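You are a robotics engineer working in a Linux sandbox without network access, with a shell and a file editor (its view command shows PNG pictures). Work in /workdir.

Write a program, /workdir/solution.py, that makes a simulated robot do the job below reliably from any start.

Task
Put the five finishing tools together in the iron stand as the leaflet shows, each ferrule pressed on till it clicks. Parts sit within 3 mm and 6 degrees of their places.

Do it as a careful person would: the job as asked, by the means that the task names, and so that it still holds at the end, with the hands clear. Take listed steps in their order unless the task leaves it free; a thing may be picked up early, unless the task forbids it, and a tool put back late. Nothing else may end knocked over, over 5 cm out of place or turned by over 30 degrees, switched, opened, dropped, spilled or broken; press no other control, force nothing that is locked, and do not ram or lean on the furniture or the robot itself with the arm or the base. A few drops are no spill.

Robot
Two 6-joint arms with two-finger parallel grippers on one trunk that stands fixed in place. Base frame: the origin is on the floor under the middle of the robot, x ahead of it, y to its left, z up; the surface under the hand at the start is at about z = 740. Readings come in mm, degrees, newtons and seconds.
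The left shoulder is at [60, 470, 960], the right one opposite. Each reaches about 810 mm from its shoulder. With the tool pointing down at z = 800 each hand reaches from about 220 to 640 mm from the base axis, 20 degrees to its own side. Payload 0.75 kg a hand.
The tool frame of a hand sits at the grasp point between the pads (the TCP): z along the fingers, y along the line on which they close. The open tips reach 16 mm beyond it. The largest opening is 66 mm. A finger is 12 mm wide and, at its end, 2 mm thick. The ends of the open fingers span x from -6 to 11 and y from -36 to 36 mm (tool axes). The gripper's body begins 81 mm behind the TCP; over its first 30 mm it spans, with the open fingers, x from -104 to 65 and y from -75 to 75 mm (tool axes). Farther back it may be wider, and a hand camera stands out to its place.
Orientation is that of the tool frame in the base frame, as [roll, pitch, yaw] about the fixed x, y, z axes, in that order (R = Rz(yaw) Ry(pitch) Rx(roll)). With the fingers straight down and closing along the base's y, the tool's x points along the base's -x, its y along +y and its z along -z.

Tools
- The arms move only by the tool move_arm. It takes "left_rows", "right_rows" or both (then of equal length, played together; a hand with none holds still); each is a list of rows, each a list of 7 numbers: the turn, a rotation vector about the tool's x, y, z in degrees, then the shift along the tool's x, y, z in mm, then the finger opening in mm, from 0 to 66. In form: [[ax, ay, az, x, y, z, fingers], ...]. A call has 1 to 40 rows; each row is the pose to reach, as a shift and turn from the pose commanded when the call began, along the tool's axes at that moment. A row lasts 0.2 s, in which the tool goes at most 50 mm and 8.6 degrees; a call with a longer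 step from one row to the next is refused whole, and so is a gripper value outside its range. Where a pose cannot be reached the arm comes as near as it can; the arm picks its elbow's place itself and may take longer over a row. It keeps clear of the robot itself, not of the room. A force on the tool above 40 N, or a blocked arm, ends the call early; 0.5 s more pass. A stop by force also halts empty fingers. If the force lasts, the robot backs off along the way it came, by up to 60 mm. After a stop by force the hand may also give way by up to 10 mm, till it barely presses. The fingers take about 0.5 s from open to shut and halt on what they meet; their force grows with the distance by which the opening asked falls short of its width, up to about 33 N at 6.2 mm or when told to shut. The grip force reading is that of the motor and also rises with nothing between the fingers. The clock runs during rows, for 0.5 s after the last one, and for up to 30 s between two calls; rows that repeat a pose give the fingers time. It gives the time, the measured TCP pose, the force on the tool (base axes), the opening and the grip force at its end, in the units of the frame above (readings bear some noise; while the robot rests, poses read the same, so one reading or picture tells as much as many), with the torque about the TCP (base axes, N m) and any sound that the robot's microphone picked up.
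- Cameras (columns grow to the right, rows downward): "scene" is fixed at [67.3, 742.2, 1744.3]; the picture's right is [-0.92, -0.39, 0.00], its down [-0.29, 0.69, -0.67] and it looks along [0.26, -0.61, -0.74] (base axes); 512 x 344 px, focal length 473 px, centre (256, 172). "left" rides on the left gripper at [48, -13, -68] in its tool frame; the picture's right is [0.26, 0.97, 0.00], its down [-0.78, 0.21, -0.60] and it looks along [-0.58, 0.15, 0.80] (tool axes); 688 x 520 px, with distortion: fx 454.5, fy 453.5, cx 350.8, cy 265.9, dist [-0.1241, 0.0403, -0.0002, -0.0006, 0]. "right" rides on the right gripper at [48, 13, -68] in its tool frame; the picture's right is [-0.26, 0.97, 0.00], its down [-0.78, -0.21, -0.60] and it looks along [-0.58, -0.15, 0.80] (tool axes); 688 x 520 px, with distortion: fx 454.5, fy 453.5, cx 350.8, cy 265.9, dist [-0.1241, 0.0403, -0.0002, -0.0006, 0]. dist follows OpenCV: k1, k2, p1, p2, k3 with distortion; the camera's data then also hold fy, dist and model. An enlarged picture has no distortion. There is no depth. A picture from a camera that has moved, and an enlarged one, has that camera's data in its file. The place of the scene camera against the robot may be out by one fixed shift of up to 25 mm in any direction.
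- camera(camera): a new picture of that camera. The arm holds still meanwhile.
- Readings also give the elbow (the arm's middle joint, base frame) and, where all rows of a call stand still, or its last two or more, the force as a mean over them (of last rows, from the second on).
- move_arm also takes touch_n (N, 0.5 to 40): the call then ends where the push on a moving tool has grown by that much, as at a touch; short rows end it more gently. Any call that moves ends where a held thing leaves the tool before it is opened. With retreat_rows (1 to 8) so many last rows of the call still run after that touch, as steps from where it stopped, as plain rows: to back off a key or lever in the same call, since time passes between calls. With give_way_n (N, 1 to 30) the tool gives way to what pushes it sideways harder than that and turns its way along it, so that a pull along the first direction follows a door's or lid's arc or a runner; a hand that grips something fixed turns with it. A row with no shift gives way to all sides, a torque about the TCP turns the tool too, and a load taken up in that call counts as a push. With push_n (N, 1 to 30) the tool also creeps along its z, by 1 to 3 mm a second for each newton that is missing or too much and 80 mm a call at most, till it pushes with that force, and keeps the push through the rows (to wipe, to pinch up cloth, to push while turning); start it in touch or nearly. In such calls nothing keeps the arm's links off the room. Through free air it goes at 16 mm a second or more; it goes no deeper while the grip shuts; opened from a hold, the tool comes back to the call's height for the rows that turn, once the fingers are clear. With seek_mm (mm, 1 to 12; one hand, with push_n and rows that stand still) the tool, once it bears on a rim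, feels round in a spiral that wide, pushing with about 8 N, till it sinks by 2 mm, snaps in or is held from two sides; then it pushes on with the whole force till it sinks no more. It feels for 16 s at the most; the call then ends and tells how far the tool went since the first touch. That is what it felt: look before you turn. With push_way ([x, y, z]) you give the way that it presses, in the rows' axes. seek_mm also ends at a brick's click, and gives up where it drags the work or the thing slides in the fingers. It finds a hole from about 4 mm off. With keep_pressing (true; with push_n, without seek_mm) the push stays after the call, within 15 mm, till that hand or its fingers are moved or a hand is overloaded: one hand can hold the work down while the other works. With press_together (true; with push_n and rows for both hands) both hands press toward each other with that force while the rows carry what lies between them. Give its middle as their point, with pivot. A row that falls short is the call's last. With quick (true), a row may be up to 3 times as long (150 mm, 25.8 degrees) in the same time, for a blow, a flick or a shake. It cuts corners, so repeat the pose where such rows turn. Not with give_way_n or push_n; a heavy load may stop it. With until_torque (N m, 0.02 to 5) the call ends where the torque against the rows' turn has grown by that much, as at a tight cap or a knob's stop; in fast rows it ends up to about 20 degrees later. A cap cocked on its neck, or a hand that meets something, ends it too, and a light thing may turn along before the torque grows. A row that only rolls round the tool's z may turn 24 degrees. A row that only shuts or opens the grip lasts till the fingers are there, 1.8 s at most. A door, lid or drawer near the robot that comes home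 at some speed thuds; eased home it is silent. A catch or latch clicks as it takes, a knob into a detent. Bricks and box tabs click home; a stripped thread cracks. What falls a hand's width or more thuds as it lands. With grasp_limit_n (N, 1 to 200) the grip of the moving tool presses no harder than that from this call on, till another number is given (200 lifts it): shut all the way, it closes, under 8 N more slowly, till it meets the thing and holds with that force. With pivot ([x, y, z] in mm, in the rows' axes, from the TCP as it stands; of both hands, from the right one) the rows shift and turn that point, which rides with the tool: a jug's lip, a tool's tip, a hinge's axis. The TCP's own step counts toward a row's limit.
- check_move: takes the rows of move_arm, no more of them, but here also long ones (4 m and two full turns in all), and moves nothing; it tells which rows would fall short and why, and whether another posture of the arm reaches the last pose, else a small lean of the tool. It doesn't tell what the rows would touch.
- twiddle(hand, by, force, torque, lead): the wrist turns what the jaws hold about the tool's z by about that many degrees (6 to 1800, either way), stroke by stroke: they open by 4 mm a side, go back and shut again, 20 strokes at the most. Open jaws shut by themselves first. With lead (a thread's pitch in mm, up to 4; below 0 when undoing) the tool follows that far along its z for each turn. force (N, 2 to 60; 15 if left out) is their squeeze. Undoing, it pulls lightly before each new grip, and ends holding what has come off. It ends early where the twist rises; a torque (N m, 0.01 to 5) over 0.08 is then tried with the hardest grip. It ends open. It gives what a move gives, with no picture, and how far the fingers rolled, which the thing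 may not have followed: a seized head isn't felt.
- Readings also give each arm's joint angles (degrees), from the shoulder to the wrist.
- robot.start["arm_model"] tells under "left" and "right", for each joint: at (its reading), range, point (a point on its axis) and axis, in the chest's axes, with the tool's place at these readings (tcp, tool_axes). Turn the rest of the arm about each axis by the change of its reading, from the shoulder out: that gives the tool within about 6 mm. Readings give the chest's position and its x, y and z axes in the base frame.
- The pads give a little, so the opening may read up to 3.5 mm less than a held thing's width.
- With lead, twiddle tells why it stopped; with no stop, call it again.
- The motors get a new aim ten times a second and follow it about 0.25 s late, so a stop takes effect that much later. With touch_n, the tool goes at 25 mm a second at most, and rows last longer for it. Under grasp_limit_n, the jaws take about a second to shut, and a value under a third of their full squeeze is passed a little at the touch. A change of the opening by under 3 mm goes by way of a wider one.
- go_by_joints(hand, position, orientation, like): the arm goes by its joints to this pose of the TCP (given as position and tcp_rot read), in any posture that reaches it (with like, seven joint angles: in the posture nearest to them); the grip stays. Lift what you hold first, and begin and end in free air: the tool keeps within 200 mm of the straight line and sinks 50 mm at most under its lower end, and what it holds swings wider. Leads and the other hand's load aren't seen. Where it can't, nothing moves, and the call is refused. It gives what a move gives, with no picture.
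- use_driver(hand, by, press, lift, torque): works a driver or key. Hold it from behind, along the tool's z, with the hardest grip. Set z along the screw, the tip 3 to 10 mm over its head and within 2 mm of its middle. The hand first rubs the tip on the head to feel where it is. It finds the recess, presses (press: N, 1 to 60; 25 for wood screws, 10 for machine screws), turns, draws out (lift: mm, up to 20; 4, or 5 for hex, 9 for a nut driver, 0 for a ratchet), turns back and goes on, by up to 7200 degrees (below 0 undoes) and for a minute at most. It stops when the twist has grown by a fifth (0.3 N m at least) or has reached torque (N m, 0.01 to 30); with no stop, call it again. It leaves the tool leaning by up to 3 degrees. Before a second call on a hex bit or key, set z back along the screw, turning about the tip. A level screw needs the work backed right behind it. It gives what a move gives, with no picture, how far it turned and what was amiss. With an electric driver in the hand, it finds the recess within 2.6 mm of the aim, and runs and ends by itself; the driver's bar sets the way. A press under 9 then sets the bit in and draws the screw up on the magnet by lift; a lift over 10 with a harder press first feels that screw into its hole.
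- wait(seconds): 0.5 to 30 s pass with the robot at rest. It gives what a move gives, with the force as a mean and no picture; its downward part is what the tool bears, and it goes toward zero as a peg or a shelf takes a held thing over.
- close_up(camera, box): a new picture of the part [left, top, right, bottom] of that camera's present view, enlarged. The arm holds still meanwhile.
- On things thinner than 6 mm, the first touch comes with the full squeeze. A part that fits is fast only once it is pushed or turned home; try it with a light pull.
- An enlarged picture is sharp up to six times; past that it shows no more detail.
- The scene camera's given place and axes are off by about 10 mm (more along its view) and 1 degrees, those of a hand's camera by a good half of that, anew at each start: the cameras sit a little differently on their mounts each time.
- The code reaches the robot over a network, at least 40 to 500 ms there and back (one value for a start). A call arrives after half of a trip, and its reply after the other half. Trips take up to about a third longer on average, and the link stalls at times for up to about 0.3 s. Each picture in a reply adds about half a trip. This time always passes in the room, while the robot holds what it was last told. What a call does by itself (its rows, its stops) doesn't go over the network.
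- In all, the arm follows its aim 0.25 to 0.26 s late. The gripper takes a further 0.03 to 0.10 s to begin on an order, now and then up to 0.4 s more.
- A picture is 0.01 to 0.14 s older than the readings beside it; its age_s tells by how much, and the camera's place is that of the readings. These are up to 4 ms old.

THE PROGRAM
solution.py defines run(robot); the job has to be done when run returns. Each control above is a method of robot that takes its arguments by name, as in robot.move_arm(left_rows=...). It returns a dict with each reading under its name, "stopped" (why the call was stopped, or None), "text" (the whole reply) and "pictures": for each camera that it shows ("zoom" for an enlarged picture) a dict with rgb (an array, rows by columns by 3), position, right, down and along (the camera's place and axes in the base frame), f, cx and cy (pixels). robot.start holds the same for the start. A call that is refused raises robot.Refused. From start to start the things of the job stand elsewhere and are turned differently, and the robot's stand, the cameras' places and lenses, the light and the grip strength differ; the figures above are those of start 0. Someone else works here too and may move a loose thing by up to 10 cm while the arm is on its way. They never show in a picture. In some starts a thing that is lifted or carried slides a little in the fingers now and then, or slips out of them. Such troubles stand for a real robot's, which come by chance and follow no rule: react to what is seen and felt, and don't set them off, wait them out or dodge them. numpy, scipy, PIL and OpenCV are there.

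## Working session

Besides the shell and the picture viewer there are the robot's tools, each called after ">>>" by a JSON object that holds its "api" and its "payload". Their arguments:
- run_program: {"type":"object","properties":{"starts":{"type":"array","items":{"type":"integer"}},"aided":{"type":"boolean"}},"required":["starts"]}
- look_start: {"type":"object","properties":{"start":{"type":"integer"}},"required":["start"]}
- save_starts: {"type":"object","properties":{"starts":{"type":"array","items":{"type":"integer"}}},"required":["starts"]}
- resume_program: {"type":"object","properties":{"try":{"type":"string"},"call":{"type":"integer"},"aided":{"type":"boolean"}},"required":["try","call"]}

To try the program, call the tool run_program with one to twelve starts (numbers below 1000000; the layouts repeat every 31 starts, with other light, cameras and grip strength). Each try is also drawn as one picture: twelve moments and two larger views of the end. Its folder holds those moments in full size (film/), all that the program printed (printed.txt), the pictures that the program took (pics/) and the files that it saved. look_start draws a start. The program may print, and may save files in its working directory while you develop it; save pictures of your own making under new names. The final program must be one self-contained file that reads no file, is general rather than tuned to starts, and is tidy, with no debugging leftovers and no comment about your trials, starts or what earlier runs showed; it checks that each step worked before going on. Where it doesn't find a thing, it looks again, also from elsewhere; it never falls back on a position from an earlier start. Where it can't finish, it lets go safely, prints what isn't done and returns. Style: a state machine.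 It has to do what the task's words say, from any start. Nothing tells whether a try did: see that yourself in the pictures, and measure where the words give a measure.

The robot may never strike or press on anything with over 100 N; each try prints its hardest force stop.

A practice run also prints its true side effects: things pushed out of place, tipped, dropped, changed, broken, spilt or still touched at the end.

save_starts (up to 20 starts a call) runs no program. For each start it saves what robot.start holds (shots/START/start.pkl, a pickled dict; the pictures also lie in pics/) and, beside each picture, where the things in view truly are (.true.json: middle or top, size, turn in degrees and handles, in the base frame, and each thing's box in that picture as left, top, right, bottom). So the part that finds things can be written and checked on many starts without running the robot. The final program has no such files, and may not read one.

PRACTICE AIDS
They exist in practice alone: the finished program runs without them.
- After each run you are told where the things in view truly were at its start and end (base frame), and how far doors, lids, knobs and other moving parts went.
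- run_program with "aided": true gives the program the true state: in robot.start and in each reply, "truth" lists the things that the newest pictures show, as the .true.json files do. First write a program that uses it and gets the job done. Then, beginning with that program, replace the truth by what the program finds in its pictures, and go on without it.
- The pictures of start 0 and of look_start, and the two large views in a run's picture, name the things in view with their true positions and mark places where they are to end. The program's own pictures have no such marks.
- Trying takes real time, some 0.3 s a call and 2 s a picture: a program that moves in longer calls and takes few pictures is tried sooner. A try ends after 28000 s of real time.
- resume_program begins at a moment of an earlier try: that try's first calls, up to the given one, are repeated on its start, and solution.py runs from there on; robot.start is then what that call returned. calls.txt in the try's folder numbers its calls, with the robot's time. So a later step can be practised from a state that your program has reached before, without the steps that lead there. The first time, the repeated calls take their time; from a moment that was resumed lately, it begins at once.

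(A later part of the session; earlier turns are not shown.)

View /workdir/tmp/a.png

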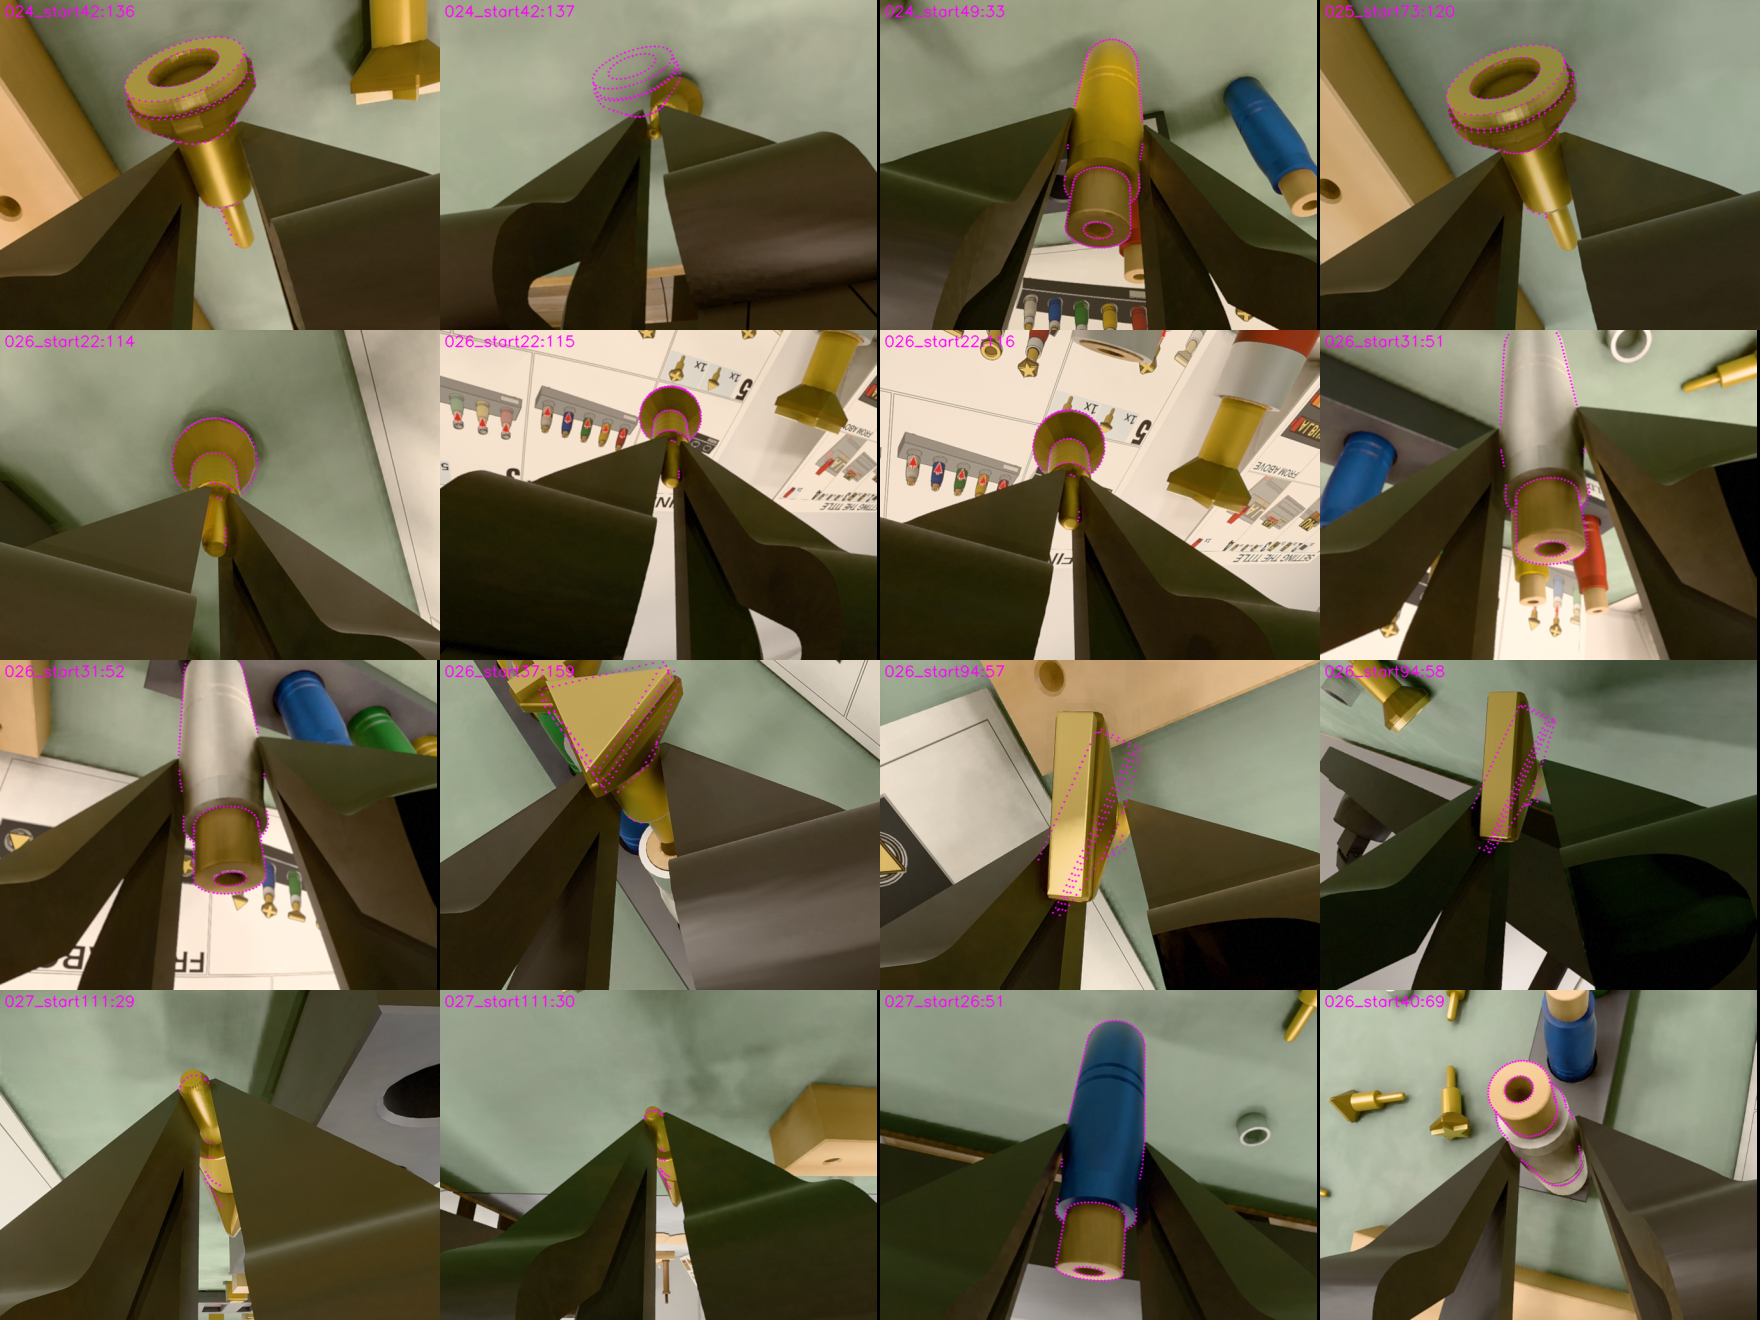

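```bash
cd /workdir; ls; wc -l src/*.py
```

```text
build.py
dev
pics
runs
shots
solution.py
src
start0
tmp
   109 src/a_math.py
    87 src/b_shape.py
   147 src/c_view.py
   161 src/d_arm.py
   193 src/e_models.py
   203 src/f_belief.py
   260 src/g_fit.py
   409 src/h_find.py
   380 src/i_plan.py
   320 src/j_skill.py
   429 src/k_job.py
  2698 total
```

```bash
cd /workdir; cat src/k_job.py
```

```text
# ---------------------------------------------------------------------------------------------------------------------
# The job, as a state machine: each state does its work and returns the next one
# ---------------------------------------------------------------------------------------------------------------------

# The leaflet's steps. A slot is a kind of part and the number of a socket.
STEPS = [[(HANDLE, k) for k in range(5)], [(FERRULE, k) for k in range(5)],
         *[[(HEADS[TOOLS[k][1]], k) for k in group] for group in ((0, 1, 2), (3, 4))]]
SLOTS = [slot for step in STEPS for slot in step]
SURVEY = [[(470, 70), (480, 230), (560, 130), (570, 320), (460, 410), (320, 380), (310, 220), (310, 60)],
          [(470, 40), (310, -30), (320, -210), (470, -210), (600, -230), (570, -60)]]
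MOST_STATES, MOST_MISHAPS, MOST_SEARCHES, MOST_SHOVES, MOST_MENDS, MOST_REVIEWS = 700, 40, 3, 8, 5, 6


def slot_name(kind, k):
    return f"the {TOOLS[k][0]} tool's {kind.name}"


def suits(part, slot):
    return part.kind is slot[0] and (part.kind is not HANDLE or part.colour == COLOURS[slot[1]])


class Job(Worker):
    def __init__(self, robot):
        super().__init__(robot)
        self.fitted = {}                            # the part in each slot that is filled
        self.faults = {}                            # what was amiss with each at its last check
        self.mends = dict.fromkeys(SLOTS, 0)
        self.shots = []                             # the pictures that the chart is carved from
        self.reachable = set()                      # the parts that are known not to get out of reach
        self.part = self.pick = self.source = None  # the part at hand, its grasp and where it lay
        self.slot = self.turn = None                # where it is to go, and in which of the turns that look alike
        self.mishaps = self.searches = self.shoves = self.reviews = self.stand_doubts = 0

    def run(self):
        state = self.begin
        for _ in range(MOST_STATES):
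            try:
                state = state()
            except (Mishap, self.robot.Refused):
                self.mishaps += 1
                state = self.recover if self.mishaps <= MOST_MISHAPS else None
            if state is None:
                break
        self.finish()

    # What belongs where

    def planned_place(self, kind, k):
        height = HANDLE.seat + (kind.seat if kind is not HANDLE else 0)
        return self.world.stand.pose @ pose(None, (SOCKETS[k], 0, height))

    def bearers(self, kind, k):
        """The fitted parts under a slot, from the bottom up."""
        return [self.fitted[slot] for slot in SLOTS[:SLOTS.index((kind, k))] if slot[1] == k and slot in self.fitted]

    def place(self, kind, k):
        """Where a part belongs, given where the top of its bearer is."""
        T = self.planned_place(kind, k)
        for bearer in self.bearers(kind, k)[-1:]:
            T[:2, 3] = apply(bearer.pose, 2 * bearer.kind.shape.middle)[:2]
        return T

    def goal(self):
        return self.place(*self.slot) @ self.turn

    def loose(self):
        return [thing for thing in self.world.things if thing.loose]

    def candidates(self, slot):
        return sorted((part for part in self.loose() if suits(part, slot)), key=lambda part: not part.certain)

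    def open_slots(self):
        return [slot for slot in SLOTS if slot not in self.fitted]

    def missing(self):
        slots = self.open_slots()
        ferrules = sum(kind is FERRULE for kind, _ in slots)
        return [slot for slot in slots
                if sum(part.certain for part in self.candidates(slot)) < (ferrules if slot[0] is FERRULE else 1)]

    # Finding

    def begin(self):
        for hand in self.hands:
            hand.jump(PARKED)
        return self.survey

    def survey_view(self, thorough=False):
        shot = self.look(thorough)
        for head in [thing for thing in self.loose() if thing.kind.name in HEADS and thing.close_looks < 2 + thorough]:
            if head in self.world.things and shot.plainly_shows(head):
                self.study(head)
        return shot.shed()

    def survey(self):
        """Looks over the whole table with both hands, and charts it."""
        shots = []
        for hand, spots in zip(self.hands, SURVEY):
            self.use(hand)
            for spot in spots:
                q, cost = plan_view(hand, self.obstacles(), np.r_[spot, TABLE], 330, -UP)
                if np.isfinite(cost):
                    self.travel(q)
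                    shots.append(self.survey_view())
        self.shots = shots
        self.world.draw_chart(shots)
        return self.find_stand

    def find_stand(self):
        """Makes sure of the stand and of the end at which its label is."""
        world = self.world
        for attempt in range(12):
            if world.stand_known:
                world.anchor()
                return self.choose
            if world.stand:
                side = 1 if attempt % 2 else -1
                point = apply(world.stand.pose, [85 * side, 24 * side, 20])
                found = self.go_to_view(point, 260 + 10 * attempt, -UP - side * world.stand.pose[:3, 1])
            else:
                found = self.go_to_view(np.array([430 + 90 * (attempt % 2), 300 - 80 * (attempt // 2), TABLE]), 380)
            if found:
                self.look()
        return None

    def search_views(self):
        """Where to look for missing parts: at doubtful ones, round where one was last known to be, then all over."""
        kinds = [thing.kind for thing in self.world.things]
        for thing in self.loose():
            if not thing.certain or thing.kind.name in HEADS and kinds.count(thing.kind) > 1:
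                yield thing.middle, 220, -UP
                yield thing.middle, 220, -UP - 0.7 * thing.pose[:3, 2] * [1, 1, 0] + [0.2, 0.2, 0]
        if self.hint is not None:
            for step in ((0, 0), (0, 110), (-110, 0), (0, -110), (90, 0)):
                yield np.r_[self.hint[:2] + step, TABLE], 280, -UP
        slant = 0.35 * rz(2.1 * self.searches)[0]
        for spot in itertools.chain(*SURVEY):
            yield np.r_[spot, TABLE] - 90 * slant, 300, slant - UP

    def search(self):
        self.searches += 1
        shots = []
        for view in self.search_views():
            if self.missing() and self.go_to_view(*view):
                shots.append(self.survey_view(thorough=True))
        if not self.fitted:
            self.world.draw_chart(self.shots + shots)
        if not self.missing():
            self.searches = 0
        return self.choose

    # Choosing

    def best_pick(self, part, fits=NO_FIT, obstacles=None, count=3000):
        obstacles = obstacles or self.obstacles(part)
        if part.kind is FERRULE and part.pose[2, 2] < 0.5:      # either end of a lying one may become its top
            twins = [Thing(FERRULE, part.pose @ T) for T in (np.eye(4), pose(rx(np.pi), 2 * FERRULE.shape.middle))]
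            part.local = min(twins, key=lambda twin: Pick(self.hands, obstacles, twin, fits, count).cost).pose
        return Pick(self.hands, obstacles, part, fits, count + self.mishaps)

    def fitting_costs(self, slot, obstacles):
        return [fitting_costs(hand, obstacles, slot[0], self.place(*slot)) for hand in self.hands]

    def take(self, part, pick, slot=None):
        self.part, self.pick, self.slot = part, pick, slot if pick.width == part.kind.width else None
        return self.pick_up

    def choose(self):
        """Chooses the next part of the leaflet's present step, and the grasp for it."""
        world, slots = self.world, self.open_slots()
        if not slots:
            return self.review
        if not world.stand_known:
            return self.find_stand
        step = next([slot for slot in step if slot in slots] for step in STEPS if set(step) & set(slots))
        ready = [slot for slot in step if self.candidates(slot)]
        if self.missing() and self.searches < MOST_SEARCHES + 2 * (not ready):
            return self.search
        if not ready:
            return None
        state = self.fetch_early() if step[0][0] is HANDLE else None
        if state:
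            return state
        options = []
        for slot in ready[:1] if step[0][0] is FERRULE else ready:
            fits = self.fitting_costs(slot, self.obstacles())
            for part in self.candidates(slot):
                pick = self.best_pick(part, fits)
                options.append((pick.cost + 1.5 * (pick.hand is not self.hand), part, pick, slot))
                if options[-1][0] < 6:
                    return self.take(part, pick, slot)
        cost, part, pick, slot = min(options, key=lambda option: option[0])
        return self.take(part, pick, slot) if cost < 16 else self.work_free(part, slot)

    def fetch_early(self):
        """Takes up a part that will be out of reach once the tools stand in the way."""
        tools = [Thing(kind, self.planned_place(kind, k)) for kind, k in STEPS[0] + STEPS[2]]
        for part in self.loose():
            if part.kind is not HANDLE and part.certain and part not in self.reachable:
                stays = [thing for thing in self.world.things if thing.kind is not HANDLE and thing is not part]
                later = Obstacles(stays + tools[:5 if part.kind is FERRULE else 8], self.world.chart)
                if part.relays < 2 and self.best_pick(part, obstacles=later).cost > 15 + 4 * part.relays:
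                    state = self.work_free(part, None)
                    if state:
                        return state
                self.reachable.add(part)
        return None

    def work_free(self, part, slot):
        """Takes up a part that is hard to get at, or first a neighbour that is in the way, or pushes it aside."""
        pick = self.best_pick(part, count=12000)
        hardship = pick.cost - 4 * part.relays
        for other in sorted(self.loose(), key=lambda other: norm(other.middle - part.middle))[1:4]:
            if hardship > 18 and other.relays < 3 and norm(other.middle - part.middle) < 140:
                without = self.best_pick(part, obstacles=self.obstacles(part, other), count=12000)
                if without.cost < min(pick.cost - 5, 35) and self.best_pick(other).cost < min(pick.cost, 35):
                    return self.take(other, self.best_pick(other))
        if hardship + 2 * len(part.failed_grips) > 25 and self.shoves < MOST_SHOVES:
            shove = Shove(self.hands, self.obstacles(part), part, 30000 + self.shoves)
            if shove.cost < hardship - 3:
                self.part, self.pick, self.slot = part, shove, None
                return self.shove
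        return self.take(part, pick, slot) if pick.cost < HOPELESS else None

    # Handling

    def pick_up(self):
        self.turn = None
        self.source = self.grip(self.part, self.pick)
        self.rise(8, 35)
        return self.weigh_up

    def shove(self):
        self.shoves, self.searches = self.shoves + 1, 0
        self.push_aside(self.part, self.pick)
        self.look()
        return self.choose

    def weigh_up(self):
        """Sees how the part lies in the hand, and whether it can be fitted so."""
        part = self.part
        if part.kind.name in HEADS:
            self.study(part)
        else:
            self.look()
        return self.fit if self.choose_turn() < 7 + 5 * part.relays else self.relay

    def choose_turn(self):
        """Chooses in which of its like turns the held part is best fitted, and tells the cost of that."""
        part = self.part
        if not self.slot or not suits(part, self.slot):
            return np.inf
        turns = alike(part.kind, np.eye(4))
        tools = self.place(*self.slot) @ turns @ inv(part.local)
        costs = gripping_cost(self.hand, self.obstacles(), tools, part.kind.width, 0.0)
        self.turn = turns[costs.argmin()]
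        return costs.min() + max(blindness(self.hand, part.kind, inv(part.local)) - 2.5, 0)

    def relay(self):
        """Sets the part down where it can be taken up better, unless it can be fitted as well straight away."""
        part, now = self.part, self.obstacles()
        things = [thing for thing in self.world.things if not thing.holder]
        later = Obstacles(things + [Thing(HANDLE, self.planned_place(*slot)) for slot in STEPS[0]], self.world.chart)
        slot = next(slot for slot in self.open_slots() + SLOTS if suits(part, slot))
        cost, rest = plan_relay(self.hands, self.hand, now, later, part.kind, inv(part.local),
                                self.fitting_costs(slot, now))
        if self.choose_turn() < cost + 3:
            return self.fit
        part.relays, self.turn = part.relays + 1, None
        self.set_down(self.source if rest is None else rest)
        self.look()
        return self.choose

    def fit(self):
        """Carries the part over its place and enters it."""
        part = self.part
        self.travel(self.hand.joints(shifted(self.goal(), (part.kind.depth + 20) * UP) @ inv(part.local)))
        if not (self.look().fits.get(self.world.stand) or self.fitted or self.stand_doubts):
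            return self.doubt_stand
        self.enter(self.goal)
        return self.seat

    def doubt_stand(self):
        """Looks whether the empty stand is still where it was. If not, puts the part back and finds it anew."""
        stand = self.world.stand
        self.stand_doubts += 1
        for aside in (-70, 70):
            if self.go_to_view(stand.middle + [aside, 0, 0], 360) and self.look().fits.get(stand):
                return self.fit
        self.turn = None
        self.set_down(self.source)
        self.world.forget(stand)
        return self.choose

    def depth(self):
        """How deep the held part is in its place, or over it; minus infinity where it is elsewhere."""
        off = None if self.turn is None else (self.part.pose - self.goal())[:3, 3]
        return self.part.kind.depth - off[2] if off is not None and norm(off[:2]) < 6 else -np.inf

    def seat(self):
        self.push_home(self.goal)
        if self.depth() < self.part.kind.safe_depth and not self.part.clicked:
            raise Mishap("the part sticks")
        return self.release

    def release(self):
        """Leaves the part in its place. All but a ferrule sink home by their own weight."""
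        part, goal, left = self.part, self.goal(), self.part.kind.depth - self.depth()
        T = pose(turn_onto(part.pose[:3, 2], goal[:3, 2]) @ part.pose[:3, :3], goal[:3, 3])
        proud = part.kind is FERRULE and not part.clicked
        self.fitted[self.slot], self.turn = part, None
        self.let_go(shifted(T, proud * np.clip(left, 0, 10) * UP), 6 if proud or left > 2.5 else 1.5, fitted=True)
        return self.check

    # Checking

    def fault(self, slot):
        """What is amiss with a fitted part, if anything."""
        part = self.fitted[slot]
        off = inv(self.planned_place(*slot)) @ part.pose
        if norm(off[:2, 3]) > 5 or off[2, 2] < 0.98 or off[2, 3] > part.kind.depth - 1:
            return "out"
        home = part.clicked or self.mends[slot] > 1 and off[2, 3] < 0.8       # a click may go unheard
        if not home if part.kind is FERRULE else off[2, 3] > 3:
            return "high"
        if part.kind.fold and abs(wrap(heading(off[:2, 0]), 2 * np.pi / part.kind.fold)) > 3 * DEG:
            return "turned"
        return None

    def check(self):
        """Looks whether the part sits as it should."""
        slot = self.slot
        part = self.fitted[slot]
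        seen = self.look().fits.get(part)
        if part.kind is not HANDLE:
            seen = self.look_closely(part.middle, 40).fits.get(part) or seen
        for side in (-0.6, 0.6, 0):
            if not seen and self.go_to_view(part.middle, 200, side * self.world.stand.pose[:3, 1] - UP):
                seen = self.look().fits.get(part) or self.look_closely(part.middle, 45).fits.get(part)
        fault = self.faults[slot] = self.fault(slot) if seen else "out"
        if fault == "out":
            self.hint = part.middle
            self.world.forget(self.fitted.pop(slot))
        elif fault and self.mends[slot] < MOST_MENDS:
            return self.mend
        return self.choose

    def mend(self):
        """Takes a fitted part again where it sits, to push it home or to turn it right."""
        slot = self.slot
        part = self.part = self.fitted[slot]
        self.mends[slot] += 1
        places = alike(part.kind, self.place(*slot))
        goal = places[np.trace(inv(part.pose) @ places, axis1=1, axis2=2).argmax()]
        obstacles, grasps = self.obstacles(part, *self.bearers(*slot)), part.kind.grasps.reshape(-1, 4, 4)
        costs = np.array([sum(gripping_cost(hand, obstacles, T @ grasps, part.kind.width, 0) for T in (part.pose, goal))
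                          + blindness(hand, part.kind, grasps) + part.kind.fouling.ravel() for hand in self.hands])
        costs += aversion(part, part.pose @ grasps)
        if not np.isfinite(costs.min()):
            return self.choose
        which, best = np.unravel_index(costs.argmin(), costs.shape)
        width = part.kind.width
        self.grip(part, SimpleNamespace(hand=self.hands[which], grasp=grasps[best], width=width, span=width))
        del self.fitted[slot]
        self.turn = inv(self.place(*slot)) @ goal
        self.look_closely(part.middle, 36)
        lifted = shifted(self.goal(), UP * max(part.kind.depth - self.depth(), 1.5))
        if part.kind.fold:
            self.steer(lifted @ inv(part.local), part.local[:3, 3], np.diag(1 / tolerance(1.2, 1.5, 2, 1)), 6)
        return self.seat

    def review(self):
        """Looks over all five tools once more."""
        self.reviews += 1
        for slot in SLOTS[-5:]:
            head = self.fitted[slot]
            if self.go_to_view(head.middle, 200):
                self.look()
                self.look_closely(head.middle, 40)
            if (head.misses > 1 or self.fault(slot)) and self.mends[slot] < MOST_MENDS and self.reviews < MOST_REVIEWS:
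                self.slot = slot
                return self.check
        return None

    # When things go wrong

    def recover(self):
        """Gets clear after a mishap and takes stock."""
        hand, part, world = self.hand, self.hand.load, self.world
        if part and self.depth() > (-25 if hand.slipped else part.kind.safe_depth):
            return self.release
        if hand.slipped:
            self.hint, hand.load = part.middle, None
            world.forget(part)
        elif part:
            part.troubles += 1
            self.rise(8, 35)
            self.slot = self.slot if part.troubles % 2 else None
            return self.weigh_up
        if hand.opening < 10:
            self.verify(hand.set_fingers(30))
        self.back_off()
        self.look()
        for thing in self.loose():
            if thing.misses > 1:
                world.forget(thing)
        return self.check if self.slot in self.fitted else self.choose if self.shots else self.survey

    def finish(self):
        """Lets go of whatever is held, takes the hands clear and tells what is not done."""
        for _ in range(3):
            try:
                if self.hand.load and self.depth() > self.part.kind.safe_depth:
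                    self.release()
                elif self.hand.load and not self.hand.slipped:
                    self.set_down(self.source)
                self.hand.load = None
                self.use(self.hands[0])
                self.travel(WITHDRAWN)
                break
            except (Mishap, self.robot.Refused):
                continue
        undone = [slot_name(*slot) for slot in SLOTS if slot not in self.fitted or self.faults.get(slot)]
        if undone:
            print("Not done:", ", ".join(undone))


def run(robot):
    Job(robot).run()
```

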